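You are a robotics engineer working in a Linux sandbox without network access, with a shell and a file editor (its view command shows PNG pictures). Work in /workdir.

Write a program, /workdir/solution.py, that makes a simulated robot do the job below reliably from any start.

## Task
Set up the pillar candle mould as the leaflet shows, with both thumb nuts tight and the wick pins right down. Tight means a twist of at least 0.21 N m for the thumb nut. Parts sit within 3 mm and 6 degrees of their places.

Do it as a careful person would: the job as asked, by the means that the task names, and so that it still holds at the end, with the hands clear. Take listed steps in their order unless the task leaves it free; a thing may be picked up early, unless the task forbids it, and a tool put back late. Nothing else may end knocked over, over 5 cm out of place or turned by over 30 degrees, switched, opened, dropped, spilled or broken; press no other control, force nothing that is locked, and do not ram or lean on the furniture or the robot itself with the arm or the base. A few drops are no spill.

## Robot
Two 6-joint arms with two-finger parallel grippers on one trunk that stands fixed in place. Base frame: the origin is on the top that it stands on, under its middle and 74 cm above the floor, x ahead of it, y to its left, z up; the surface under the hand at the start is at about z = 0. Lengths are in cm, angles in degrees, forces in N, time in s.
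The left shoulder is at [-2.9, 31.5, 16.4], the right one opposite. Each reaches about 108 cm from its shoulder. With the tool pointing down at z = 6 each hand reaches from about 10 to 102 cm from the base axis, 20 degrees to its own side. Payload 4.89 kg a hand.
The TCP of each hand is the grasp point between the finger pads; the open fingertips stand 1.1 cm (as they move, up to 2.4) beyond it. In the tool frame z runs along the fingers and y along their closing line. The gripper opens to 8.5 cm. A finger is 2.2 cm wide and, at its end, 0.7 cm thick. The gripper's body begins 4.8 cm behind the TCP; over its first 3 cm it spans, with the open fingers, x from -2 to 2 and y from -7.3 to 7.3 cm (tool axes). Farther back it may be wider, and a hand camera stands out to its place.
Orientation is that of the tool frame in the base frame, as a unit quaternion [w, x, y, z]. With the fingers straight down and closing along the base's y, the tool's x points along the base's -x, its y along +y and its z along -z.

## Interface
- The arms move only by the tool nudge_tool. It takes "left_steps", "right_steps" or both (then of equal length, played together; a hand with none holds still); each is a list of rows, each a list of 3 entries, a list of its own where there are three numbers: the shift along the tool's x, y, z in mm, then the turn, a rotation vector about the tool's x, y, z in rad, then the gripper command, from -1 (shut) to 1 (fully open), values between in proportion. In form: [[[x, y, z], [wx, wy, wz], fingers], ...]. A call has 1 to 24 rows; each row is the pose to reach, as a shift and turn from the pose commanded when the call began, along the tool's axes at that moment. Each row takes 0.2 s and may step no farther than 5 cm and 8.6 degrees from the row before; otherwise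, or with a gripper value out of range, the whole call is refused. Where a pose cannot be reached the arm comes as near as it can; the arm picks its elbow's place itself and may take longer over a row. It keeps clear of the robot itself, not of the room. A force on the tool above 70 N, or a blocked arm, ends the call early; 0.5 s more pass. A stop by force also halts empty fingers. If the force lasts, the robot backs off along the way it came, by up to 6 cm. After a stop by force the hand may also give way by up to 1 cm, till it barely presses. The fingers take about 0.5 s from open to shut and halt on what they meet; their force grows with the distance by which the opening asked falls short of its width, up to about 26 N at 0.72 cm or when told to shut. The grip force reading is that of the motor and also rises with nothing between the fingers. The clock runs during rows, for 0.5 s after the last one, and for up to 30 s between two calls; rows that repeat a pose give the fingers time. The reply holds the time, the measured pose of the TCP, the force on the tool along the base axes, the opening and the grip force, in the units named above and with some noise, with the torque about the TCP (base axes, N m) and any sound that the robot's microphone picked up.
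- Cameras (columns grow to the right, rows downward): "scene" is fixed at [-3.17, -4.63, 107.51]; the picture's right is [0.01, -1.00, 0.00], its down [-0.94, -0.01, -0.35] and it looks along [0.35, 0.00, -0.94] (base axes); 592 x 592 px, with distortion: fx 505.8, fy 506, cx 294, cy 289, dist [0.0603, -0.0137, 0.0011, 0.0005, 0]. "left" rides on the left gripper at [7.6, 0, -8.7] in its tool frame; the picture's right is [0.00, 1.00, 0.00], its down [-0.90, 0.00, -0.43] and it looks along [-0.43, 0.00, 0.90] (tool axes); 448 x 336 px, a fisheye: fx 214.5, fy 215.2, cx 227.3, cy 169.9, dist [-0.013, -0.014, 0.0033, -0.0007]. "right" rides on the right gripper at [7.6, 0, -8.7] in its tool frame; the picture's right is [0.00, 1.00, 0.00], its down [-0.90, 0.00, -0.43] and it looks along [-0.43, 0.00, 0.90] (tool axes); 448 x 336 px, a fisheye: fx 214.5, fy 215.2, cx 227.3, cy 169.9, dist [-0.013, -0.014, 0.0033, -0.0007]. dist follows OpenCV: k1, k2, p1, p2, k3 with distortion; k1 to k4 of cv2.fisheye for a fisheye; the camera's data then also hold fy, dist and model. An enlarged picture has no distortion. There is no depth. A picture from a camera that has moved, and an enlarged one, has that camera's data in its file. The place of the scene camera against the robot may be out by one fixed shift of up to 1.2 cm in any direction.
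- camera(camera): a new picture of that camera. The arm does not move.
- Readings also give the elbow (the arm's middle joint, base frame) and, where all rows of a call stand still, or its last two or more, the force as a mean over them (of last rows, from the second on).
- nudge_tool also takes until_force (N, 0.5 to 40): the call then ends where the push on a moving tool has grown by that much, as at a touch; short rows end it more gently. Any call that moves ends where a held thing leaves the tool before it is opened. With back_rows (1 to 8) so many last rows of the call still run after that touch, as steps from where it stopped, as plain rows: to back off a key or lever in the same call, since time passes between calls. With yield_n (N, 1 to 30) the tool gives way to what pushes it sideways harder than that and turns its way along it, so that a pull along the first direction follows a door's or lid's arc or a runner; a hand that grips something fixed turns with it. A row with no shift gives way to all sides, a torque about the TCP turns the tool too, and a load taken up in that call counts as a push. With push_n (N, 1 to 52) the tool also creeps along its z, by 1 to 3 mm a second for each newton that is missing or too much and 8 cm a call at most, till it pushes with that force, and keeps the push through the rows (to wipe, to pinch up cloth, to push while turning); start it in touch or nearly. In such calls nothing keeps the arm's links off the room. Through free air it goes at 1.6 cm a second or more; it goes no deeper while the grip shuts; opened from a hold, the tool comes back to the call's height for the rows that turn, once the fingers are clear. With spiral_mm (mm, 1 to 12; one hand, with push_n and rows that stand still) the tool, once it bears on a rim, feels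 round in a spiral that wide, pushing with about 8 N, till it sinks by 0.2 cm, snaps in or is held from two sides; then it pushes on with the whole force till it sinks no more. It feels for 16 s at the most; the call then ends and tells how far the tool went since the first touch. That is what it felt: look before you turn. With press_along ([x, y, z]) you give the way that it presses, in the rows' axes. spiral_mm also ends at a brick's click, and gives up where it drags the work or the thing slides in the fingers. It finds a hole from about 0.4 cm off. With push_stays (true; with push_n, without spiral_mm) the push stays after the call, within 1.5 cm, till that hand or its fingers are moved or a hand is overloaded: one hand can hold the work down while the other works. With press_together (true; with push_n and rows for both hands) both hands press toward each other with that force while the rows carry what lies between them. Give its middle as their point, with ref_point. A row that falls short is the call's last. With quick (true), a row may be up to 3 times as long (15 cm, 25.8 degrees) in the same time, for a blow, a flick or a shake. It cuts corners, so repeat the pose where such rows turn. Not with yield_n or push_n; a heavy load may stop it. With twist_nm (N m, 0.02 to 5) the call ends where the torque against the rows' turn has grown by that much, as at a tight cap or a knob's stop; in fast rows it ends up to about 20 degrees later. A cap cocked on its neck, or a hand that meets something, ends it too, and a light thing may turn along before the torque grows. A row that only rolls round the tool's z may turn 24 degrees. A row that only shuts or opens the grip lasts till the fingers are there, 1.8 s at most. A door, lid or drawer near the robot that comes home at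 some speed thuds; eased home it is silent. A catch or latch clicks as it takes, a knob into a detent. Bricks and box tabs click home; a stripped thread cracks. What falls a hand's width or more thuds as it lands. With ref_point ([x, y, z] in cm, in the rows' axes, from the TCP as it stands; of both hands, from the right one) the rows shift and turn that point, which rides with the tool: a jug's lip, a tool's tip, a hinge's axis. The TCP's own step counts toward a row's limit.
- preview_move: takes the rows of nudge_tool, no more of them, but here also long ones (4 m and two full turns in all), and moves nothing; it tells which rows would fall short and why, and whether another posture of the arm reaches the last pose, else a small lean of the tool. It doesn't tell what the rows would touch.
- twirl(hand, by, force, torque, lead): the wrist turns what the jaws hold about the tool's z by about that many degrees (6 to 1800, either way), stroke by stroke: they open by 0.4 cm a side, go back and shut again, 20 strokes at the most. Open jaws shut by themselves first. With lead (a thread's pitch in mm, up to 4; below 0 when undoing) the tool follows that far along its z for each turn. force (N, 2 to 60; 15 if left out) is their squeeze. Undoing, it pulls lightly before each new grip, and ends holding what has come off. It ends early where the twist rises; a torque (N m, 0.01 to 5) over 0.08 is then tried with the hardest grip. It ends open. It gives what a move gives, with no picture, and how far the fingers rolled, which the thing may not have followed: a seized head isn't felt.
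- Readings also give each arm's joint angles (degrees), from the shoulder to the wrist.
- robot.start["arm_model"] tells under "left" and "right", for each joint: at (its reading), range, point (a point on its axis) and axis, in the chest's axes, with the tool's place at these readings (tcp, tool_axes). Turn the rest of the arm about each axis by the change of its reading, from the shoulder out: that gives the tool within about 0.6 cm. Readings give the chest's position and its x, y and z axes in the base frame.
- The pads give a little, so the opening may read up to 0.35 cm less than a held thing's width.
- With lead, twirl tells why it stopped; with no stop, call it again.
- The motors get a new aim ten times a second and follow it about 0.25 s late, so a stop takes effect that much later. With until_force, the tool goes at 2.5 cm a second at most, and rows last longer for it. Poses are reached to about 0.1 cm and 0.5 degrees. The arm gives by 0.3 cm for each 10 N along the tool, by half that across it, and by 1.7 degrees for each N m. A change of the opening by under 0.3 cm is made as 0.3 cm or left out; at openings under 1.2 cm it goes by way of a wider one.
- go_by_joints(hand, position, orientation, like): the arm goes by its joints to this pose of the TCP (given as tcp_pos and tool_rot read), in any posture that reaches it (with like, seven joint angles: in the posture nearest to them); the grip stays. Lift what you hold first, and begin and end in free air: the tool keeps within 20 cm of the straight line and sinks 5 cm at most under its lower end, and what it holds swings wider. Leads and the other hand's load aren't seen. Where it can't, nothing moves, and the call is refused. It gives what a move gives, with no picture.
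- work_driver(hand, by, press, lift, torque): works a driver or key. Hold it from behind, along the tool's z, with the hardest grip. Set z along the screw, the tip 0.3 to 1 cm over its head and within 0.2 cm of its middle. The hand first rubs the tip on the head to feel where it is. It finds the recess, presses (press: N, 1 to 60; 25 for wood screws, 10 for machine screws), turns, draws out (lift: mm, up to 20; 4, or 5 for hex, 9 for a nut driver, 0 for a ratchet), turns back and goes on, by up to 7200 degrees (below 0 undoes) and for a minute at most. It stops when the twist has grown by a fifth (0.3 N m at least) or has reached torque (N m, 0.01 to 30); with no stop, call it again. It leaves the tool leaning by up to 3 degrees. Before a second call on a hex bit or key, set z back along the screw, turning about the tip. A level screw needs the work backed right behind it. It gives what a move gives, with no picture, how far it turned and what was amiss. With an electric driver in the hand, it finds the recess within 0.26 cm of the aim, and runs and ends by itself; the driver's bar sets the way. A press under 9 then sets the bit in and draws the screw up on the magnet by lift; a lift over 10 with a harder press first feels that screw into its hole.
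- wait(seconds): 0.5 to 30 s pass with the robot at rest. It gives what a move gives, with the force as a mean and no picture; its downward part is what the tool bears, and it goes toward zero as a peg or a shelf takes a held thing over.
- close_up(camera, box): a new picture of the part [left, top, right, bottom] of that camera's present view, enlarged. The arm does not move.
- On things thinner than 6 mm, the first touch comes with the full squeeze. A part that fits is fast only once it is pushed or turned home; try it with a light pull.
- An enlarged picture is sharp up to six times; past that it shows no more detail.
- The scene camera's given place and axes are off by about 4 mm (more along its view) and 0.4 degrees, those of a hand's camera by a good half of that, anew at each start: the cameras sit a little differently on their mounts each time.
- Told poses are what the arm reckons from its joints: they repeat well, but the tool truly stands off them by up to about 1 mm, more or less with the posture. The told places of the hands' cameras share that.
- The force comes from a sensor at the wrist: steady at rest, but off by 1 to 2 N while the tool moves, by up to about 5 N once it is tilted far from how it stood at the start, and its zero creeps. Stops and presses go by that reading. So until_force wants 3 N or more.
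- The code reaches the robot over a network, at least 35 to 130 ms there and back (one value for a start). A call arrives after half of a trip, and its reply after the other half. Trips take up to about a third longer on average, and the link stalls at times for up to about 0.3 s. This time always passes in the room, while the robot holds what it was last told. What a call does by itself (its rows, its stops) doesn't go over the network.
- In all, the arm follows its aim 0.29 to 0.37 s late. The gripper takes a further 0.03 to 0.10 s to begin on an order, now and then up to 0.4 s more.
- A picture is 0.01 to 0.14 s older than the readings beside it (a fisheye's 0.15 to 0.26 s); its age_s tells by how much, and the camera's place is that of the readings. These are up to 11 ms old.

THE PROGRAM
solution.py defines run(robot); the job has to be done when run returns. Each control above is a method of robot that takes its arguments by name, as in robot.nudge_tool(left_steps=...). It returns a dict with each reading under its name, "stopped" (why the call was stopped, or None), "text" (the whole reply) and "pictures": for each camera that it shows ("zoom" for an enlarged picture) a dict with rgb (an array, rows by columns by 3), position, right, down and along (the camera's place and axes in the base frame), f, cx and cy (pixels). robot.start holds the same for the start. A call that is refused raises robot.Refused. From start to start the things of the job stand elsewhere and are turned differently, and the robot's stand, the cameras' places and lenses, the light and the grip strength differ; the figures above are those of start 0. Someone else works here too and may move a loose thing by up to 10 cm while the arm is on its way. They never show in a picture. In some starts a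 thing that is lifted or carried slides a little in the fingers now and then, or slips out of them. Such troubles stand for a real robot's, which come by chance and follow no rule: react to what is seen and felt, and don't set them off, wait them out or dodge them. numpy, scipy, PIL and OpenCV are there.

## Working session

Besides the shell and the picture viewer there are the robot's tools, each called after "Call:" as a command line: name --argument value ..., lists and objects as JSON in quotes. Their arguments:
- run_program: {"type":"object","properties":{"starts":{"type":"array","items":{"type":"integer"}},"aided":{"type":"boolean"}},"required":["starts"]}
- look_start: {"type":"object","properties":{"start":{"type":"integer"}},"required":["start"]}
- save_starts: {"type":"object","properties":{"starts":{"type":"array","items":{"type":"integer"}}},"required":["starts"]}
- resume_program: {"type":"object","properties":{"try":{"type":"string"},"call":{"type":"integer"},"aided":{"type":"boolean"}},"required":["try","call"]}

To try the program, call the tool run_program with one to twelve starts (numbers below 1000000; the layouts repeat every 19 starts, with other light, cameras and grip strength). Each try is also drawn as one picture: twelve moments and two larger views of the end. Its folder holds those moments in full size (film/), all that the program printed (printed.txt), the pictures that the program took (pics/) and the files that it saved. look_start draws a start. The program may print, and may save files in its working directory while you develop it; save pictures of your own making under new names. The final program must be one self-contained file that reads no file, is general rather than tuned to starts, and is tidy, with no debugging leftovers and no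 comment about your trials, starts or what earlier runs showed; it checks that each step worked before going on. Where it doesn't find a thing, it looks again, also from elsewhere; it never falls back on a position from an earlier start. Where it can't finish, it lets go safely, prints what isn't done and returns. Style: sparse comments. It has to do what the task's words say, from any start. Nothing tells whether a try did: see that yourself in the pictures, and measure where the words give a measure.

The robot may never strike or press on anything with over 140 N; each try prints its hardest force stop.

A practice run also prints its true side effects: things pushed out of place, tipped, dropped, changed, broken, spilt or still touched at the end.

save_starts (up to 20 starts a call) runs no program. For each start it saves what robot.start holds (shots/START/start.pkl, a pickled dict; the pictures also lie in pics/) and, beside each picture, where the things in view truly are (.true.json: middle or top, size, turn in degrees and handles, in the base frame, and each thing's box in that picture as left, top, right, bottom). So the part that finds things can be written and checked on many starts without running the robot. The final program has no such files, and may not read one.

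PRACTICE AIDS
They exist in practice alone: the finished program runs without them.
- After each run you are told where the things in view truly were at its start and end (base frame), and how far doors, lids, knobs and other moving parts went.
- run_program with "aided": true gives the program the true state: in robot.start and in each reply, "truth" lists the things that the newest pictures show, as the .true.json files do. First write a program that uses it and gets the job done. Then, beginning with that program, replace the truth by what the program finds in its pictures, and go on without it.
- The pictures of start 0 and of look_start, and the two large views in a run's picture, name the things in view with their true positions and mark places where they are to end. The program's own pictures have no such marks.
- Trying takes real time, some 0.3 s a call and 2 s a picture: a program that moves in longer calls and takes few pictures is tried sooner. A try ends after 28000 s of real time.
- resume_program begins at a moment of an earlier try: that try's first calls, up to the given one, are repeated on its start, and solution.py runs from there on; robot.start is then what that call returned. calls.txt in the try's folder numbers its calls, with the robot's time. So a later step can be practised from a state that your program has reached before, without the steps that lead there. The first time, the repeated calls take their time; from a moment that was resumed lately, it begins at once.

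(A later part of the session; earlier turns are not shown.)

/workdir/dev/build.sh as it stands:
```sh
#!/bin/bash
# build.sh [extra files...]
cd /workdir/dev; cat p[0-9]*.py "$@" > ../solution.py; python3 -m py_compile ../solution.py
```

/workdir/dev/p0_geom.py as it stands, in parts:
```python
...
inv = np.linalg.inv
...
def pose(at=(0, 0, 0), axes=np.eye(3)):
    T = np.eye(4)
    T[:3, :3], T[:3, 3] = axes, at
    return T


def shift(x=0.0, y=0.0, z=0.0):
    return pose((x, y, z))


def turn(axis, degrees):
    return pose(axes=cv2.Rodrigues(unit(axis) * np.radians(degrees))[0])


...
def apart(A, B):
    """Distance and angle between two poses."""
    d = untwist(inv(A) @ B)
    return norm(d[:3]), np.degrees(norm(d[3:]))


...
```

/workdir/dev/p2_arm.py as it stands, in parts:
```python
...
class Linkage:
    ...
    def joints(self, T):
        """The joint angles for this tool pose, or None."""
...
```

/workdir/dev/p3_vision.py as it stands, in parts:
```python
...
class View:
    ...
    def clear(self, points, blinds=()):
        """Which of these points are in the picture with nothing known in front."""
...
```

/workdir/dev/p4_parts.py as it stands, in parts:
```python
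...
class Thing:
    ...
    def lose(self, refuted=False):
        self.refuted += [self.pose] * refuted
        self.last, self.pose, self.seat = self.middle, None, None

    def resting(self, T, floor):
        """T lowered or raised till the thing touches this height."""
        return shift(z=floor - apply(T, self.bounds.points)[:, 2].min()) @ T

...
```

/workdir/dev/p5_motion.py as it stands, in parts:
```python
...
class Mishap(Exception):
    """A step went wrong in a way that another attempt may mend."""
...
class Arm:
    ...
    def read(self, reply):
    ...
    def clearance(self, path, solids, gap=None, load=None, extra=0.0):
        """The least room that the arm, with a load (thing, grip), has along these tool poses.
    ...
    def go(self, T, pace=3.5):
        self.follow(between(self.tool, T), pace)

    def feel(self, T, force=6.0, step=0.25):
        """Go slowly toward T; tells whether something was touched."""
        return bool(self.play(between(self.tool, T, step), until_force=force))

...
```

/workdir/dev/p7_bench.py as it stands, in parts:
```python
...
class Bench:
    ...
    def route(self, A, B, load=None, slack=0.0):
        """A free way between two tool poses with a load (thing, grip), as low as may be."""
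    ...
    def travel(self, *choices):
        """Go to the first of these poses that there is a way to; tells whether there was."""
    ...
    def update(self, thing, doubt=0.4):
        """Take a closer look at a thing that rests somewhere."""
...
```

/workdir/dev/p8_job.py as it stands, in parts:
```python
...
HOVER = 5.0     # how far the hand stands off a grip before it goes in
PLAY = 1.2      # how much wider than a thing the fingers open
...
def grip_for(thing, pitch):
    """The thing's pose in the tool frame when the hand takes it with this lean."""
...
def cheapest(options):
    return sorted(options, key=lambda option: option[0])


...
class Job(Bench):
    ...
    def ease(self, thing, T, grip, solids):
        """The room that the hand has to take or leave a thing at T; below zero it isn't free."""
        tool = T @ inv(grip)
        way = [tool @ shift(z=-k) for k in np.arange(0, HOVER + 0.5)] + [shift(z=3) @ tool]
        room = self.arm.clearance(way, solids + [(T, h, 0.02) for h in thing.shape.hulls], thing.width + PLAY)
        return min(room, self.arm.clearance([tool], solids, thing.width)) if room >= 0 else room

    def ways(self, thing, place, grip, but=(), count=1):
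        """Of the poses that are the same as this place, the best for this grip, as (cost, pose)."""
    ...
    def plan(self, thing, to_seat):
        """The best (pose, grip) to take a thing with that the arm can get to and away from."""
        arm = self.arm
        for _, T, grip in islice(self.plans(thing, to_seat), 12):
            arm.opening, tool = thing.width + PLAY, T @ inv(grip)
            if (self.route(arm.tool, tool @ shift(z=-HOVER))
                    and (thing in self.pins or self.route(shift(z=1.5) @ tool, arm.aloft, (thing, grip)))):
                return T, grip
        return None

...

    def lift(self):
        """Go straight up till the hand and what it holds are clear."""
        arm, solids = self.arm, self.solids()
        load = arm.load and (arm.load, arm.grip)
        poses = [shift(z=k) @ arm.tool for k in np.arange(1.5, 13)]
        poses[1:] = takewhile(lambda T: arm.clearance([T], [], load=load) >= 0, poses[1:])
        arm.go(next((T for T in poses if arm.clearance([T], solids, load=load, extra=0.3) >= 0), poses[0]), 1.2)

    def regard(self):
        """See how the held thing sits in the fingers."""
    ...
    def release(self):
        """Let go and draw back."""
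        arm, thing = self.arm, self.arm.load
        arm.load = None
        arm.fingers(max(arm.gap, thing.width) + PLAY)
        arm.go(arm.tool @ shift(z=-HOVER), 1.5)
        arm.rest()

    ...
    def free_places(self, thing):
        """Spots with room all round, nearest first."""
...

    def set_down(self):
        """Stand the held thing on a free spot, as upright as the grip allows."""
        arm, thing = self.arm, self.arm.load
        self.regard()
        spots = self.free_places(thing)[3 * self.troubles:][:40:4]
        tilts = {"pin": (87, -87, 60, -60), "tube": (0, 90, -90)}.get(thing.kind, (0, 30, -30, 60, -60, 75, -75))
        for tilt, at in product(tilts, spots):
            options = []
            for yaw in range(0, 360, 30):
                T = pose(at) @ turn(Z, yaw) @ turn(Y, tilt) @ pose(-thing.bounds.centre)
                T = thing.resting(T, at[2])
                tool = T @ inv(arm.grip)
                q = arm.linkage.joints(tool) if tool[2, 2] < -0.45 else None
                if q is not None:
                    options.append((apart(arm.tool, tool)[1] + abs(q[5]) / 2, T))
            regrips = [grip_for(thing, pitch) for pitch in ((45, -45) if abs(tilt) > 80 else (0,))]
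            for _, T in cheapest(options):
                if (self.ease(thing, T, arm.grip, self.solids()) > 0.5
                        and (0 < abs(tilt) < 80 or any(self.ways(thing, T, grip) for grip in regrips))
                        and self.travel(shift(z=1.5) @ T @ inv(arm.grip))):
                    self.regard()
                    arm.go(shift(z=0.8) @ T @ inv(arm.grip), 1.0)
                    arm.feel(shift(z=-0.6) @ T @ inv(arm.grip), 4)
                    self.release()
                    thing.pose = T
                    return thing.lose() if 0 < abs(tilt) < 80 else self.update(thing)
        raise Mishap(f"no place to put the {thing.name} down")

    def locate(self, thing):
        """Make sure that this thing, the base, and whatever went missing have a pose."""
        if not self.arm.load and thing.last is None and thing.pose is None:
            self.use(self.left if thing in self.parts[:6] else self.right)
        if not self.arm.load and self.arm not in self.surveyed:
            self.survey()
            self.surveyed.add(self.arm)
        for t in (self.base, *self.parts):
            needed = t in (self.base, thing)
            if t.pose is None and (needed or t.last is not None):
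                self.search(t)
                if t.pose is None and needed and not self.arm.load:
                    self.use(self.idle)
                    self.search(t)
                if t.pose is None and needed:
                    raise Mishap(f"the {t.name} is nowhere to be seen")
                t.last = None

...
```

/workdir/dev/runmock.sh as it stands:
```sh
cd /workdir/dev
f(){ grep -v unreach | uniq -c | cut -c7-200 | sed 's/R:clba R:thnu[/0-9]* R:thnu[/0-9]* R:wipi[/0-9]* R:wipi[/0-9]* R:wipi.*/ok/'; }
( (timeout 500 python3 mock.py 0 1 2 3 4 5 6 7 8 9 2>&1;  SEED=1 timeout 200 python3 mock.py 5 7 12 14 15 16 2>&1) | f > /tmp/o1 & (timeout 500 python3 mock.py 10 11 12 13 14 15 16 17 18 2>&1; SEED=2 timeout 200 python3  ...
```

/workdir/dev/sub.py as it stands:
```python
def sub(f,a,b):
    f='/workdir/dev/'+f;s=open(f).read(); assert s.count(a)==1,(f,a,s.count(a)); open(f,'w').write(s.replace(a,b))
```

```bash
cd /workdir/dev; python3 - <<'E'
from sub import sub
sub('p8_job.py','''            arm.opening, tool = thing.width + PLAY, T @ inv(grip)
            if (self.route(arm.tool, tool @ shift(z=-HOVER))
                    and (thing in self.pins or self.route(shift(z=1.5) @ tool, arm.aloft, (thing, grip)))):
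''','''            arm.opening, tool, load = thing.width + PLAY, T @ inv(grip), (thing, grip)
            if self.route(arm.tool, tool @ shift(z=-HOVER)) and self.route(self.lifted(tool, load), arm.aloft, load):
''')
sub('p8_job.py','''    def lift(self):
        """Go straight up till the hand and what it holds are clear."""
        arm, solids = self.arm, self.solids()
        load = arm.load and (arm.load, arm.grip)
        poses = [shift(z=k) @ arm.tool for k in np.arange(1.5, 13)]
        poses[1:] = takewhile(lambda T: arm.clearance([T], [], load=load) >= 0, poses[1:])
        arm.go(next((T for T in poses if arm.clearance([T], solids, load=load, extra=0.3) >= 0), poses[0]), 1.2)
''','''    def lifted(self, tool, load):
        """The first pose straight above this one where the hand and its load are clear."""
        arm, solids, gap = self.arm, self.solids(load and load[0]), load and load[0].width
        poses = [shift(z=k) @ tool for k in np.arange(1.5, 13)]
        poses[1:] = takewhile(lambda T: arm.clearance([T], [], gap, load) >= 0, poses[1:])
        return next((T for T in poses if arm.clearance([T], solids, gap, load, 0.3) >= 0), poses[0])

    def lift(self):
        arm = self.arm
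        arm.go(self.lifted(arm.tool, arm.load and (arm.load, arm.grip)), 1.2)
''')
a=open('p8_job.py').read()
i=a.index('    def set_down(self):');j=a.index('    def locate(self')
a=a[:i]+'''    def restings(self, thing):
        """Free places (tilt, pose) for the held thing, as upright as the grip allows."""
        arm = self.arm
        spots = self.free_places(thing)[3 * self.troubles:][:40:4]
        tilts = {"pin": (87, -87, 60, -60), "tube": (0, 90, -90)}.get(thing.kind, (0, 30, -30, 60, -60, 75, -75))
        for tilt, at in product(tilts, spots):
            options = []
            for yaw in range(0, 360, 30):
                T = pose(at) @ turn(Z, yaw) @ turn(Y, tilt) @ pose(-thing.bounds.centre)
                T = thing.resting(T, at[2])
                tool = T @ inv(arm.grip)
                q = arm.linkage.joints(tool) if tool[2, 2] < -0.45 else None
                if q is not None:
                    options.append((apart(arm.tool, tool)[1] + abs(q[5]) / 2, T))
            regrips = [grip_for(thing, pitch) for pitch in ((45, -45) if abs(tilt) > 80 else (0,))]
            for _, T in cheapest(options):
                if (self.ease(thing, T, arm.grip, self.solids()) > 0.5
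                        and (0 < abs(tilt) < 80 or any(self.ways(thing, T, grip) for grip in regrips))):
                    yield tilt, T

    def set_down(self):
        """Put the held thing on a free spot, or at worst on what is under it."""
        arm, thing = self.arm, self.arm.load
        self.regard()
        for tilt, T in islice(self.restings(thing), 8):
            if self.travel(shift(z=1.5) @ T @ inv(arm.grip)):
                self.regard()
                arm.go(shift(z=0.8) @ T @ inv(arm.grip), 1.0)
                arm.feel(shift(z=-0.6) @ T @ inv(arm.grip), 4)
                self.release()
                thing.pose = T
                return thing.lose() if 0 < abs(tilt) < 80 else self.update(thing)
        if self.troubles > 2:
            arm.feel(shift(z=-arm.tool[2, 3]) @ arm.tool, 4)
            self.release()
            thing.lose()
        raise Mishap(f"no free place for the {thing.name}")

'''+a[j:]
open('p8_job.py','w').write(a)
E
./build.sh; sed -i 's/python3 mock.py/python3 -u mock.py/g; s/timeout 500/timeout 250/g; s/timeout 200/timeout 120/g' runmock.sh; timeout 560 bash runmock.sh
```

```text
1 0 cpu 6 t 478 rose/10 hese/10 sqse rotu hetu sqtu ok
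1 1 cpu 8 t 513 rose/10 hese sqse rotu hetu sqtu/45 >(34,50) sqtu ok
1 2 cpu 8 t 522 rotu/20 >(36,46) rose hese sqse rotu hetu sqtu ok
1 3 cpu 8 t 496 rotu/20 >(24,14) rose/20 hese sqse rotu hetu sqtu ok
1 4 cpu 10 t 525 rotu/30 >(34,50) rose/10 hese sqse rotu hetu sqtu ok
1 5 cpu 11 t 574 rotu/45 >(42,4) rose/30 hese sqse/10 rotu hetu sqtu/70 >(36,50) sqtu/45 >(36,50) sqtu ok
1 6 cpu 9 t 504 rotu/45 >(24,2) rose/30 hese/20 sqse/10 rotu hetu sqtu ok
1 7 cpu 18 t 555 rose/20 hese sqse rotu/45 >(34,50) rotu hetu sqtu/70 >(32,14) sqtu/30 ok
1 8 cpu 10 t 500 rotu/20 >(36,48) rose hese/30 sqse rotu hetu sqtu ok
1 9 cpu 10 t 518 rotu/30 >(40,-8) rose/20 hese sqse rotu hetu sqtu ok
1 5 cpu 12 t 561 rotu/45 >(42,4) rose/30 hese sqse/10 rotu hetu sqtu/90 >(36,50) sqtu/45 >(36,50) sqtu ok
1 7 cpu 12 t 552 rose/20 hese sqse rotu/55 >(38,48) rotu hetu sqtu/45 >(32,14) sqtu ok
1 12 cpu 10 t 531 rotu/20 >(34,50) rose/10 hese sqse rotu hetu sqtu/45 >(40,50) sqtu ok
1 14 cpu 11 t 553 rose/10 hese sqse rotu/45 >(24,10) rotu hetu sqtu/70 >(36,44) sqtu/45 >(36,44) sqtu ok
1 15 cpu 13 t 568 rose hese sqtu >(34,50) sqse rotu/90 >(48,8) rotu/45 >(48,8) rotu hetu sqtu ok
1 16 cpu 19 t 530 rose/45 >(30,16) rose hese sqse rotu/55 >(42,18) rotu hetu sqtu ok
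1 10 cpu 9 t 561 rotu/10 >(24,16) rose/30 hese hetu >(34,20) sqse rotu hetu sqtu/90 >(30,20) sqtu/45 >(30,20) sqtu ok
1 11 cpu 7 t 513 rotu/20 >(36,42) rose hese sqse/10 rotu hetu sqtu ok
1 12 cpu 8 t 554 rotu/20 >(34,50) rose/10 hese sqse rotu hetu sqtu/70 >(40,50) sqtu/45 >(40,50) sqtu ok
1 13 cpu 9 t 508 rotu/10 >(36,44) rose hese sqse rotu hetu sqtu ok
1 14 cpu 10 t 554 rose/10 hese sqse rotu/55 >(24,10) rotu hetu sqtu/70 >(36,44) sqtu/45 >(36,44) sqtu ok
1 15 cpu 11 t 567 rose hese sqtu >(34,50) sqse rotu/90 >(48,8) rotu/45 >(48,8) rotu hetu sqtu ok
1 16 cpu 19 t 539 rose/45 >(30,16) rose hese sqse rotu/45 >(42,18) rotu hetu sqtu ok
1 17 cpu 9 t 487 rose hese sqse rotu hetu sqtu ok
1 18 cpu 8 t 511 rotu >(36,48) rose/30 hese sqse rotu hetu sqtu ok
1 5 cpu 12 t 560 rotu/45 >(42,4) rose/30 hese sqse/10 rotu hetu sqtu/90 >(36,50) sqtu/45 >(36,50) sqtu ok
1 7 cpu 14 t 554 rose/20 hese sqse rotu/55 >(38,48) rotu hetu sqtu/55 >(32,14) sqtu ok
1 12 cpu 10 t 533 rotu/20 >(34,50) rose/10 hese sqse rotu hetu sqtu/45 >(40,50) sqtu ok
1 14 cpu 12 t 556 rose/10 hese sqse rotu/90 >(24,10) rotu/45 >(24,10) rotu hetu sqtu/55 >(36,44) sqtu ok
1 15 cpu 10 t 541 rose hese sqtu >(34,50) sqse rotu/45 >(48,8) rotu hetu sqtu ok
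1 16 cpu 11 t 526 rose/45 >(30,16) rose hese sqse rotu/55 >(42,18) rotu hetu sqtu ok
```

Call:
run_program --starts '[38,39,40,42,44,45,48,49]' --aided true

```text
start 38: the program ran to its end; ended at 1316 s after 1094 calls; force stops 0; side effects: none; picture: runs/015_start38/film.png
truly, at the start (base frame, cm): mould base middle [33.0, -1.2, 6.2], turned 141.0 degrees; round seal middle [24.1, 29.5, 2.3], turned 164.0 degrees; round mould tube middle [18.4, 17.1, 4.3], turned 43.0 degrees; wick pin middle [31.7, -34.9, 7.2], turned -90.0 degrees; hexagonal seal middle [47.6, 40.6, 2.3], turned 97.0 degrees; hexagonal mould tube middle [35.7, 32.2, 5.7], turned 149.0 degrees; wick pin middle [37.7, -34.9, 7.2], turned -90.0 degrees; square seal middle [46.3, 31.3, 2.3], turned -116.0 degrees; square mould tube middle [36.2, 41.0, 5.7], turned 164.0 degrees; wick pin middle [43.7, -34.9, 7.2], turned -90.0 degrees; clamp bar middle [35.8, -19.5, 3.0], turned 0.0 degrees; thumb nut middle [26.5, -30.4, 2.2], turned 149.0 degrees; thumb nut middle [38.8, -27.5, 2.2], turned 90.0 degrees; mould leaflet middle [62.2, -1.9, 13.3], turned -91.0 degrees; napkin middle [35.8, -51.8, 1.6], its own corners [[33.5, -56.1, 0.1], [28.0, -50.7, 0.4], [31.8, -40.6, 2.8], [45.5, -58.1, 0.1]], 34% lying open; clamp board middle [35.8, -27.5, 2.5], turned -90.0 degrees
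truly, at the end (base frame, cm): mould base middle [31.8, -3.1, 6.2], turned 150.0 degrees; round seal middle [37.5, -6.4, 2.1], turned 55.0 degrees; round mould tube middle [37.5, -6.4, 5.9], turned 51.0 degrees; wick pin middle [37.5, -6.4, 7.1], turned -55.0 degrees; hexagonal seal middle [31.8, -3.0, 2.1], turned 89.0 degrees; hexagonal mould tube middle [31.9, -3.0, 5.9], turned 89.0 degrees; wick pin middle [26.2, 0.3, 7.1], turned -24.0 degrees; square seal middle [26.1, 0.2, 2.1], turned -121.0 degrees; square mould tube middle [26.1, 0.2, 5.9], turned 149.0 degrees; wick pin middle [31.8, -3.1, 7.1], turned -41.0 degrees; clamp bar middle [31.9, -3.1, 10.6], turned -31.0 degrees; thumb nut middle [41.8, -8.9, 11.8], turned 178.0 degrees; thumb nut middle [21.8, 2.8, 11.8], turned -176.0 degrees; napkin middle [35.8, -51.8, 1.6], its own corners [[33.5, -56.1, 0.1], [28.0, -50.7, 0.4], [31.8, -40.6, 2.8], [45.5, -58.1, 0.1]], 34% lying open; clamp board middle [35.8, -27.5, 2.5], turned -90.0 degrees; purple t-shirt middle [64.4, 42.5, 3.9], its own corners (two of the hem, then the upper outer ends) [[56.4, 43.0, 0.6], [64.0, 44.8, 0.5], [66.1, 32.7, 0.5], [58.4, 49.8, 0.7]], the middle of its top edge [73.6, 37.3, 0.5], 17% lying open
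placing the hexagonal seal: the hexagonal seal isn't where it was
placing the square seal: the square seal didn't go in
placing the square tube: the mould base isn't where it was
placing the square tube: the square tube isn't seated
The mould is set up.

start 39: the program ran to its end; ended at 1264 s after 994 calls; force stops 0; side effects: none; picture: runs/015_start39/film.png
truly, at the start (base frame, cm): mould base middle [29.0, 0.1, 6.2], turned -140.0 degrees; round seal middle [21.9, 33.1, 2.3], turned 134.0 degrees; round mould tube middle [14.6, 17.7, 4.3], turned 144.0 degrees; wick pin middle [26.7, -34.3, 7.2], turned -89.0 degrees; hexagonal seal middle [31.9, 19.2, 2.3], turned 162.0 degrees; hexagonal mould tube middle [41.4, 25.2, 5.7], turned -57.0 degrees; wick pin middle [32.6, -34.2, 7.2], turned -89.0 degrees; square seal middle [33.6, 29.3, 2.3], turned -149.0 degrees; square mould tube middle [29.9, 49.6, 2.2], turned -172.0 degrees; wick pin middle [38.7, -34.0, 7.2], turned -89.0 degrees; clamp bar middle [30.4, -18.7, 3.0], turned 1.0 degrees; thumb nut middle [22.9, -27.6, 2.2], turned 159.0 degrees; thumb nut middle [33.6, -26.7, 2.2], turned 91.0 degrees; mould leaflet middle [57.2, 1.0, 13.3], turned -93.0 degrees; napkin middle [30.8, -51.8, 1.6], its own corners [[28.5, -56.1, 0.1], [23.0, -50.7, 0.4], [26.9, -40.3, 2.9], [40.5, -58.1, 0.1]], 34% lying open; clamp board middle [30.6, -26.7, 2.5], turned -89.0 degrees
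truly, at the end (base frame, cm): mould base middle [28.9, 0.0, 6.2], turned -140.0 degrees; round seal middle [33.9, 4.3, 2.1], turned 106.0 degrees; round mould tube middle [33.9, 4.3, 5.9], turned -177.0 degrees; wick pin middle [28.9, 0.1, 7.1], turned 3.0 degrees; hexagonal seal middle [28.9, 0.0, 2.1], turned 161.0 degrees; hexagonal mould tube middle [28.9, 0.0, 5.9], turned -80.0 degrees; wick pin middle [34.0, 4.3, 7.1], turned -35.0 degrees; square seal middle [23.9, -4.3, 2.1], turned -50.0 degrees; square mould tube middle [23.9, -4.3, 5.9], turned -50.0 degrees; wick pin middle [23.9, -4.2, 7.1], turned -29.0 degrees; clamp bar middle [28.9, 0.0, 10.6], turned 40.0 degrees; thumb nut middle [37.7, 7.5, 11.8], turned 98.0 degrees; thumb nut middle [20.1, -7.5, 11.8], turned 161.0 degrees; napkin middle [30.8, -51.8, 1.6], its own corners [[28.5, -56.1, 0.1], [23.0, -50.7, 0.4], [26.9, -40.3, 2.9], [40.5, -58.1, 0.1]], 34% lying open; purple t-shirt middle [59.4, 42.5, 3.9], its own corners (two of the hem, then the upper outer ends) [[51.4, 43.0, 0.6], [59.0, 44.8, 0.5], [61.1, 32.7, 0.5], [53.4, 49.8, 0.7]], the middle of its top edge [68.6, 37.3, 0.5], 17% lying open; laundry basket middle [58.6, 41.5, 4.5], turned -90.0 degrees
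placing the clamp bar: the clamp bar is not in the hand
setting the square tube's wick pin: the wick pin didn't go in
The mould is set up.

start 40: the program ran to its end; ended at 1233 s after 886 calls; force stops 0; side effects: none; picture: runs/015_start40/film.png
truly, at the start (base frame, cm): mould base middle [32.0, -9.2, 6.2], turned 60.0 degrees; round seal middle [13.6, 14.2, 0.9], turned -117.0 degrees; round mould tube middle [13.1, 26.6, 4.3], turned 128.0 degrees; wick pin middle [26.7, -45.0, 7.2], turned -90.0 degrees; hexagonal seal middle [30.8, 14.5, 2.3], turned -90.0 degrees; hexagonal mould tube middle [29.9, 22.8, 5.7], turned -23.0 degrees; wick pin middle [32.7, -45.0, 7.2], turned -90.0 degrees; square seal middle [39.7, 10.7, 2.3], turned 180.0 degrees; square mould tube middle [42.9, 29.6, 5.7], turned 77.0 degrees; wick pin middle [38.7, -45.0, 7.2], turned -90.0 degrees; clamp bar middle [30.8, -29.5, 3.0], turned 0.0 degrees; thumb nut middle [23.8, -37.5, 2.2], turned 90.0 degrees; thumb nut middle [33.8, -37.5, 2.2], turned 90.0 degrees; mould leaflet middle [57.5, -8.2, 13.3], turned -92.0 degrees; clamp board middle [30.8, -37.5, 2.5], turned -90.0 degrees; tube board middle [30.8, 20.5, 0.7], turned -90.0 degrees
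truly, at the end (base frame, cm): mould base middle [31.8, -9.2, 6.2], turned 60.0 degrees; round seal middle [28.5, -15.0, 2.1], turned -169.0 degrees; round mould tube middle [28.5, -15.0, 5.9], turned -3.0 degrees; wick pin middle [35.1, -3.5, 7.1], turned -34.0 degrees; hexagonal seal middle [31.8, -9.2, 2.1], turned -60.0 degrees; hexagonal mould tube middle [31.9, -9.3, 5.9], turned -60.0 degrees; wick pin middle [31.8, -9.2, 7.1], turned -11.0 degrees; square seal middle [35.2, -3.5, 2.1], turned 59.0 degrees; square mould tube middle [35.2, -3.6, 5.9], turned -31.0 degrees; wick pin middle [28.4, -14.9, 7.1], turned -47.0 degrees; clamp bar middle [31.8, -9.2, 10.6], turned 60.0 degrees; thumb nut middle [25.9, -19.2, 11.8], turned 32.0 degrees; thumb nut middle [37.7, 0.8, 11.8], turned 88.0 degrees; clamp board middle [30.8, -37.5, 2.5], turned -90.0 degrees; purple t-shirt middle [59.5, 32.5, 3.9], its own corners (two of the hem, then the upper outer ends) [[51.4, 33.0, 0.6], [59.0, 34.8, 0.5], [61.1, 22.7, 0.5], [53.4, 39.8, 0.7]], the middle of its top edge [68.6, 27.2, 0.5], 17% lying open; laundry basket middle [58.6, 31.5, 4.5], turned -90.0 degrees
The mould is set up.

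start 42: the program ran to its end; ended at 1162 s after 898 calls; force stops 0; side effects: none; picture: runs/015_start42/film.png
truly, at the start (base frame, cm): mould base middle [35.1, -3.5, 6.2], turned -140.0 degrees; round seal middle [17.4, 26.3, 0.9], turned -31.0 degrees; round mould tube middle [18.7, 36.7, 4.3], turned -57.0 degrees; wick pin middle [30.5, -39.0, 7.2], turned -91.0 degrees; hexagonal seal middle [33.1, 20.7, 2.3], turned 83.0 degrees; hexagonal mould tube middle [35.8, 31.5, 5.7], turned -90.0 degrees; wick pin middle [36.5, -39.1, 7.2], turned -91.0 degrees; square seal middle [40.9, 17.1, 2.3], turned -148.0 degrees; square mould tube middle [44.1, 27.5, 5.7], turned 104.0 degrees; wick pin middle [42.5, -39.2, 7.2], turned -91.0 degrees; clamp bar middle [34.9, -23.6, 3.0], turned -1.0 degrees; thumb nut middle [27.8, -31.5, 2.2], turned 89.0 degrees; thumb nut middle [37.8, -31.7, 2.2], turned 89.0 degrees; napkin middle [35.9, -56.8, 1.6], its own corners [[33.5, -61.1, 0.1], [28.0, -55.7, 0.4], [31.9, -45.3, 2.9], [45.5, -63.1, 0.1]], 34% lying open; mould leaflet middle [61.6, -8.1, 13.3], turned -91.0 degrees; clamp board middle [34.8, -31.6, 2.5], turned -91.0 degrees
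truly, at the end (base frame, cm): mould base middle [35.1, -3.5, 6.2], turned -140.0 degrees; round seal middle [40.1, 0.7, 2.1], turned -54.0 degrees; round mould tube middle [40.1, 0.7, 5.9], turned -94.0 degrees; wick pin middle [40.1, 0.7, 7.1], turned -27.0 degrees; hexagonal seal middle [35.1, -3.6, 2.1], turned 99.0 degrees; hexagonal mould tube middle [35.1, -3.6, 5.9], turned -141.0 degrees; wick pin middle [29.9, -7.7, 7.1], turned -32.0 degrees; square seal middle [30.0, -7.7, 2.1], turned -50.0 degrees; square mould tube middle [30.1, -7.8, 5.9], turned -50.0 degrees; wick pin middle [35.0, -3.5, 7.1], turned -49.0 degrees; clamp bar middle [35.0, -3.5, 10.6], turned 39.0 degrees; thumb nut middle [26.1, -10.9, 11.8], turned 133.0 degrees; thumb nut middle [44.0, 3.9, 11.8], turned 132.0 degrees; clamp board middle [34.8, -31.6, 2.5], turned -91.0 degrees; purple t-shirt middle [64.5, 37.5, 3.9], its own corners (two of the hem, then the upper outer ends) [[56.4, 38.0, 0.6], [64.0, 39.8, 0.5], [66.1, 27.7, 0.5], [58.4, 44.8, 0.7]], the middle of its top edge [73.6, 32.3, 0.5], 17% lying open; napkin middle [35.9, -56.8, 1.6], its own corners [[33.5, -61.1, 0.1], [28.0, -55.7, 0.4], [31.9, -45.3, 2.9], [45.5, -63.1, 0.1]], 34% lying open
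The mould is set up.

start 44: the program ran to its end; ended at 947 s after 884 calls; force stops 0; side effects: none; picture: runs/015_start44/film.png
truly, at the start (base frame, cm): mould base middle [34.5, 16.6, 6.2], turned -13.0 degrees; round seal middle [17.5, 34.2, 0.9], turned 145.0 degrees; round mould tube middle [18.1, 46.1, 4.3], turned 12.0 degrees; wick pin middle [30.5, -22.3, 7.2], turned -84.0 degrees; hexagonal seal middle [32.5, 53.8, 1.8], turned -2.0 degrees; hexagonal mould tube middle [36.6, 43.6, 5.7], turned 8.0 degrees; wick pin middle [36.4, -21.7, 7.2], turned -84.0 degrees; square seal middle [32.0, 30.1, 2.3], turned -120.0 degrees; square mould tube middle [46.9, 28.8, 5.7], turned -176.0 degrees; wick pin middle [42.4, -21.0, 7.2], turned -84.0 degrees; clamp bar middle [32.8, -6.5, 3.0], turned 6.0 degrees; thumb nut middle [26.8, -15.3, 2.2], turned 96.0 degrees; thumb nut middle [36.7, -14.1, 2.2], turned 96.0 degrees; mould leaflet middle [62.3, 9.1, 13.3], turned -90.0 degrees; napkin middle [35.8, -41.8, 1.6], its own corners [[33.4, -46.1, 0.1], [28.0, -40.8, 0.4], [31.9, -30.3, 2.9], [45.5, -48.1, 0.1]], 34% lying open; clamp board middle [33.7, -14.5, 2.5], turned -84.0 degrees
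truly, at the end (base frame, cm): mould base middle [34.5, 16.6, 6.2], turned -13.0 degrees; round seal middle [28.0, 18.0, 2.1], turned 170.0 degrees; round mould tube middle [24.0, 2.0, 4.3], turned 20.0 degrees; wick pin middle [30.5, -22.3, 7.2], turned -84.0 degrees; hexagonal seal middle [28.5, 7.5, 0.9], turned -129.0 degrees; hexagonal mould tube middle [36.6, 43.6, 5.7], turned 8.0 degrees; wick pin middle [36.4, -21.7, 7.2], turned -84.0 degrees; square seal middle [32.0, 30.1, 2.3], turned -120.0 degrees; square mould tube middle [46.9, 28.8, 5.7], turned -176.0 degrees; wick pin middle [42.4, -21.0, 7.2], turned -84.0 degrees; clamp bar middle [32.8, -6.5, 3.0], turned 6.0 degrees; thumb nut middle [26.8, -15.3, 2.2], turned 96.0 degrees; thumb nut middle [36.7, -14.1, 2.2], turned 96.0 degrees; napkin middle [35.8, -41.8, 1.6], its own corners [[33.4, -46.1, 0.1], [28.0, -40.8, 0.4], [31.9, -30.3, 2.9], [45.5, -48.1, 0.1]], 34% lying open; tube board middle [35.8, 40.5, 0.7], turned -90.0 degrees; mould leaflet middle [62.3, 9.1, 13.3], turned -90.0 degrees
placing the hexagonal seal: the mould base isn't where it was
placing the hexagonal seal: the mould base isn't where it was
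placing the hexagonal seal: the mould base isn't where it was
placing the hexagonal seal: the mould base isn't where it was
placing the hexagonal seal: the mould base isn't where it was
placing the hexagonal seal: the hexagonal seal is not in the hand
placing the hexagonal seal: the right arm stopped in row 13 (right hand): the arm was blocked (forearm on something outside); the commanded pose is now the measured one
placing the hexagonal seal: the right arm stopped in row 13 (right hand): the arm was blocked (forearm on something outside); the commanded pose is now the measured one
placing the hexagonal seal: the right arm stopped in row 13 (right hand): the arm was blocked (forearm on something outside); the commanded pose is now the measured one
placing the hexagonal seal: the right arm stopped in row 13 (right hand): the arm was blocked (forearm on something outside); the commanded pose is now the measured one
placing the hexagonal seal: the right arm stopped in row 13 (right hand): the arm was blocked (forearm on something outside); the commanded pose is now the measured one
placing the hexagonal seal: the right arm stopped in row 13 (right hand): the arm was blocked (forearm on something outside); the commanded pose is now the measured one
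Not done: placing the hexagonal seal, placing the square seal, placing the round tube, placing the hexagonal tube, placing the square tube, placing the clamp bar, placing the thumb nut, running a thumb nut down, tightening the thumb nuts, setting the round tube's wick pin, setting the hexagonal tube's wick pin, setting the square tube's wick pin.

start 45: the program ran to its end; ended at 855 s after 874 calls; force stops 0; side effects: none; picture: runs/015_start45/film.png
truly, at the start (base frame, cm): mould base middle [25.1, -0.9, 6.2], turned 151.0 degrees; round seal middle [20.3, 34.0, 2.3], turned 48.0 degrees; round mould tube middle [23.5, 48.4, 2.5], turned -179.0 degrees; wick pin middle [26.7, -34.9, 7.2], turned -90.0 degrees; hexagonal seal middle [29.1, 26.7, 2.3], turned 14.0 degrees; hexagonal mould tube middle [29.0, 34.6, 5.7], turned -4.0 degrees; wick pin middle [32.7, -34.9, 7.2], turned -90.0 degrees; square seal middle [42.9, 34.4, 2.3], turned -173.0 degrees; square mould tube middle [31.2, 11.5, 2.2], turned -167.0 degrees; wick pin middle [38.7, -34.9, 7.2], turned -90.0 degrees; clamp bar middle [30.8, -19.5, 3.0], turned 0.0 degrees; thumb nut middle [23.8, -27.5, 2.2], turned 90.0 degrees; thumb nut middle [33.8, -27.5, 2.2], turned 90.0 degrees; mould leaflet middle [56.1, 1.9, 13.3], turned -90.0 degrees; napkin middle [30.8, -51.8, 1.6], its own corners [[28.5, -56.1, 0.1], [23.0, -50.7, 0.4], [26.8, -40.6, 2.8], [40.5, -58.1, 0.1]], 34% lying open; clamp board middle [30.8, -27.5, 2.5], turned -90.0 degrees
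truly, at the end (base frame, cm): mould base middle [25.1, -0.9, 6.2], turned 151.0 degrees; round seal middle [30.9, -4.1, 2.1], turned -151.0 degrees; round mould tube middle [30.9, -4.1, 6.0], turned 170.0 degrees; wick pin middle [26.7, -34.9, 7.2], turned -90.0 degrees; hexagonal seal middle [25.2, -0.9, 2.1], turned 31.0 degrees; hexagonal mould tube middle [25.2, -0.9, 6.0], turned -89.0 degrees; wick pin middle [32.7, -34.9, 7.2], turned -90.0 degrees; square seal middle [19.4, 2.3, 2.1], turned 151.0 degrees; square mould tube middle [19.4, 2.3, 6.0], turned 61.0 degrees; wick pin middle [38.7, -34.9, 7.2], turned -90.0 degrees; clamp bar middle [25.1, -0.8, 10.6], turned -29.0 degrees; thumb nut middle [13.1, 1.7, 2.4], turned 96.0 degrees; thumb nut middle [33.8, -27.5, 2.2], turned 90.0 degrees; napkin middle [30.8, -51.8, 1.6], its own corners [[28.5, -56.1, 0.1], [23.0, -50.7, 0.4], [26.8, -40.6, 2.8], [40.5, -58.1, 0.1]], 34% lying open; purple t-shirt middle [59.4, 42.5, 3.9], its own corners (two of the hem, then the upper outer ends) [[51.4, 43.0, 0.6], [59.0, 44.8, 0.5], [61.1, 32.7, 0.5], [53.4, 49.8, 0.7]], the middle of its top edge [68.6, 37.3, 0.5], 17% lying open; clamp board middle [30.8, -27.5, 2.5], turned -90.0 degrees
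placing the thumb nut: the thumb nut is not in the hand
placing the thumb nut: the hands can't get at the thumb nut
placing the thumb nut: the hands can't get at the thumb nut
placing the thumb nut: the hands can't get at the thumb nut
placing the thumb nut: the hands can't get at the thumb nut
placing the thumb nut: the hands can't get at the thumb nut
placing the thumb nut: the hands can't get at the thumb nut
placing the thumb nut: the hands can't get at the thumb nut
placing the thumb nut: the hands can't get at the thumb nut
placing the thumb nut: the hands can't get at the thumb nut
placing the thumb nut: the hands can't get at the thumb nut
placing the thumb nut: the hands can't get at the thumb nut
Not done: placing the thumb nut, running a thumb nut down, tightening the thumb nuts, setting the round tube's wick pin, setting the hexagonal tube's wick pin, setting the square tube's wick pin.

start 48: the program ran to its end; ended at 1251 s after 1026 calls; force stops 0; side effects: none; picture: runs/015_start48/film.png
truly, at the start (base frame, cm): mould base middle [30.3, 2.8, 6.2], turned -159.0 degrees; round seal middle [18.3, 34.5, 2.3], turned -170.0 degrees; round mould tube middle [14.4, 23.7, 4.3], turned 57.0 degrees; wick pin middle [25.6, -28.3, 7.2], turned -93.0 degrees; hexagonal seal middle [35.2, 22.9, 2.1], turned 172.0 degrees; hexagonal mould tube middle [38.6, 36.0, 5.7], turned -97.0 degrees; wick pin middle [31.6, -28.7, 7.2], turned -93.0 degrees; square seal middle [42.1, 29.5, 2.3], turned -94.0 degrees; square mould tube middle [32.8, 54.8, 2.2], turned 166.0 degrees; wick pin middle [37.6, -29.0, 7.2], turned -93.0 degrees; clamp bar middle [30.5, -13.1, 3.0], turned -3.0 degrees; thumb nut middle [23.1, -20.7, 2.2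], turned 87.0 degrees; thumb nut middle [33.1, -21.3, 2.2], turned 87.0 degrees; mould leaflet middle [56.9, 3.6, 13.3], turned -88.0 degrees; napkin middle [30.8, -46.8, 1.6], its own corners [[28.5, -51.1, 0.1], [23.0, -45.7, 0.4], [26.9, -35.3, 2.9], [40.5, -53.1, 0.1]], 34% lying open; clamp board middle [30.1, -21.1, 2.5], turned -93.0 degrees
truly, at the end (base frame, cm): mould base middle [30.3, 2.6, 6.2], turned -159.0 degrees; round seal middle [36.4, 5.0, 2.1], turned 150.0 degrees; round mould tube middle [36.4, 5.0, 5.9], turned 61.0 degrees; wick pin middle [30.3, 2.6, 7.1], turned -32.0 degrees; hexagonal seal middle [30.3, 2.6, 2.1], turned 81.0 degrees; hexagonal mould tube middle [30.3, 2.5, 5.9], turned -159.0 degrees; wick pin middle [36.5, 5.0, 7.1], turned -50.0 degrees; square seal middle [24.1, 0.2, 2.1], turned -159.0 degrees; square mould tube middle [24.1, 0.2, 5.9], turned -159.0 degrees; wick pin middle [24.1, 0.2, 7.1], turned -47.0 degrees; clamp bar middle [30.2, 2.6, 10.6], turned 21.0 degrees; thumb nut middle [19.5, -1.6, 11.8], turned -6.0 degrees; thumb nut middle [41.1, 6.8, 11.8], turned 143.0 degrees; napkin middle [30.8, -46.8, 1.6], its own corners [[28.5, -51.1, 0.1], [23.0, -45.7, 0.4], [26.9, -35.3, 2.9], [40.5, -53.1, 0.1]], 34% lying open; purple t-shirt middle [59.4, 47.5, 3.9], its own corners (two of the hem, then the upper outer ends) [[51.4, 48.0, 0.6], [59.0, 49.8, 0.5], [61.1, 37.7, 0.5], [53.4, 54.8, 0.7]], the middle of its top edge [68.6, 42.3, 0.5], 17% lying open; laundry basket middle [58.6, 46.5, 4.5], turned -90.0 degrees
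placing the round tube: the round tube isn't where it was
The mould is set up.

start 49: the program ran to its end; ended at 1290 s after 1065 calls; force stops 0; side effects: none; picture: runs/015_start49/film.png
truly, at the start (base frame, cm): mould base middle [32.2, -2.3, 6.2], turned -96.0 degrees; round seal middle [22.1, 18.8, 2.3], turned -84.0 degrees; round mould tube middle [18.1, 30.7, 4.3], turned 15.0 degrees; wick pin middle [31.7, -39.9, 7.2], turned -90.0 degrees; hexagonal seal middle [34.7, 17.4, 2.3], turned -62.0 degrees; hexagonal mould tube middle [36.2, 25.4, 5.7], turned 63.0 degrees; wick pin middle [37.7, -39.9, 7.2], turned -90.0 degrees; square seal middle [42.0, 12.7, 2.0], turned 83.0 degrees; square mould tube middle [46.8, 26.9, 5.7], turned -126.0 degrees; wick pin middle [43.7, -39.9, 7.2], turned -90.0 degrees; clamp bar middle [35.8, -24.5, 3.0], turned 0.0 degrees; thumb nut middle [27.3, -33.3, 2.2], turned 123.0 degrees; thumb nut middle [38.8, -32.5, 2.2], turned 90.0 degrees; napkin middle [35.9, -56.8, 1.6], its own corners [[33.5, -61.1, 0.1], [28.0, -55.7, 0.4], [31.8, -45.6, 2.8], [45.5, -63.1, 0.1]], 34% lying open; mould leaflet middle [62.0, -7.7, 13.3], turned -91.0 degrees; clamp board middle [35.8, -32.5, 2.5], turned -90.0 degrees
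truly, at the end (base frame, cm): mould base middle [31.9, -2.3, 6.2], turned -97.0 degrees; round seal middle [32.7, 4.2, 2.1], turned -124.0 degrees; round mould tube middle [32.7, 4.2, 5.9], turned -72.0 degrees; wick pin middle [32.8, 4.3, 7.1], turned -28.0 degrees; hexagonal seal middle [32.0, -2.3, 2.1], turned -37.0 degrees; hexagonal mould tube middle [32.0, -2.3, 5.9], turned 23.0 degrees; wick pin middle [31.2, -8.8, 7.1], turned -36.0 degrees; square seal middle [31.1, -8.8, 2.1], turned 83.0 degrees; square mould tube middle [31.1, -8.8, 5.9], turned 173.0 degrees; wick pin middle [32.0, -2.3, 7.1], turned -27.0 degrees; clamp bar middle [32.0, -2.3, 10.6], turned 83.0 degrees; thumb nut middle [30.6, -13.9, 11.8], turned -161.0 degrees; thumb nut middle [33.3, 9.2, 11.8], turned 144.0 degrees; clamp board middle [35.8, -32.5, 2.5], turned -90.0 degrees; purple t-shirt middle [64.5, 37.5, 3.9], its own corners (two of the hem, then the upper outer ends) [[56.4, 38.0, 0.6], [64.0, 39.8, 0.5], [66.1, 27.7, 0.5], [58.4, 44.8, 0.7]], the middle of its top edge [73.6, 32.3, 0.5], 17% lying open; napkin middle [35.9, -56.8, 1.6], its own corners [[33.5, -61.1, 0.1], [28.0, -55.7, 0.4], [31.8, -45.6, 2.8], [45.5, -63.1, 0.1]], 34% lying open
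placing the round seal: the round seal isn't where it was
placing the round seal: the round seal is not in the hand
placing the thumb nut: the thumb nut is not in the hand
The mould is set up.
```

```bash
cd /workdir; tail -30 /tmp/ps.log | awk 'NR%3==0' | tr '\n' ';'; echo; cat dev/lg.py | head -30; for s in 38 39 40 42 44 45 48 49; do tail -1 runs/015_start$s/log.txt; done; python3 dev/lg.py 'runs/015_start44' | cut -c1-210 | sed -n 1,200p | grep -v 'watch round\|regard round' | tail -75
```

```text
01:23:47 2060 14.4 339288 python3.13 13.6 265440 python3.13 11.8 265220 python3.13 8.6 258288 python3.13 11.9 242884 python3.13 11.4 242872 python3.13;01:26:47 2238 18.1 477764 python3.13 12.4 295192 python3.13 10.1 265288 python3.13 10.3 265284 python3.13 10.3 242888 python3.13 9.1 239148 python3.13;01:29:47 2171 23.2 411836 python3.13 12.8 295192 python3.13 8.8 265356 python3.13 8.8 265284 python3.13 8.9 242888 python3.13 7.9 239148 python3.13;01:32:47 1851 26.8 346832 python3.13 7.7 265356 python3.13 7.8 265284 python3.13 7.8 242888 python3.13 6.9 239148 python3.13 8.0 237588 python3.13;01:35:47 1739 6.9 265356 python3.13 6.9 265284 python3.13 26.0 261288 python3.13 7.0 242888 python3.13 6.2 239148 python3.13 7.2 237588 python3.13;01:38:47 1543 6.2 265356 python3.13 6.2 265284 python3.13 6.3 242888 python3.13 5.6 239148 python3.13 6.5 237588 python3.13 5.3 236464 python3.13;01:41:47 1551 5.7 265356 python3.13 5.7 265284 python3.13 5.8 242888 python3.13 5.1 239156 python3.13 5.9 237588 python3.13 5.0 236464 python3.13;01:44:47 1550 5.4 265356 python3.13 5.5 265288 python3.13 5.4 242888 python3.13 4.8 239156 python3.13 5.5 237588 python3.13 4.8 236464 python3.13;01:47:48 1364 5.1 265368 python3.13 5.2 265288 python3.13 5.2 242896 python3.13 4.7 239156 python3.13 5.3 237588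 python3.13 0.3 19796 python3.13;01:50:48 359 0.3 19796 python3.13 0.2 15956 python3.13 0.3 15068 process_api 0.0 5048 bash 0.0 4204 bash 0.0 4184 bash;
import sys,re,glob
# lg.py RUN [from] [to] [-a]
a=[x for x in sys.argv[1:] if x!='-a'];full='-a' in sys.argv
lo,hi=(int(a[1]) if len(a)>1 else 0),(int(a[2]) if len(a)>2 else 10**9)
for d in sorted(glob.glob('/workdir/runs/'+a[0])):
    print('#####',d.split('/')[-1]);last=None
    for l in open(d+'/log.txt'):
        m=re.match(r'\[(\d+) ',l)
        if m and not lo<=int(m[1])<=hi:continue
        l=l.rstrip().replace('the force on the tool changed by as much as was asked; the c','touch').replace('nudge_tool ','').replace('the commanded pose is now the measured one','').replace('stopped in row','row')
        l=re.sub(r' +',' ',l).replace('[ ','[').replace(' ]',']')
        q=re.search(r'q=([\d.]+)',l);e=re.search(r'err \[([^\]]*)\]',l)
        big=e and max(abs(float(x)) for x in e[1].split())>.25
        if full or '!!' in l or 'SET DOWN' in l or 'MISSING' in l or 'twirl' in l or 'END' in l or not m or big or ('TAKE' in l and 'lean 0' not in l) or ('watch' in l and float(q[1])<.5) or ('regard' in l and float(q[1])<.31) or 'blocked' in l:
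            k=re.sub(r'^\[.*?\]','',l)
            if k!=last:print(l[:200] if 'twirl' not in l else l[:330])
            last=k
[1094 1316s] END real 2523 cpu 130
[994 1264s] END real 2453 cpu 125
[886 1233s] END real 2418 cpu 112
[898 1162s] END real 2259 cpu 107
[884 947s] END real 1702 cpu 443
[874 855s] END real 1365 cpu 179
[1026 1251s] END real 2507 cpu 125
[1065 1290s] END real 2472 cpu 124
```

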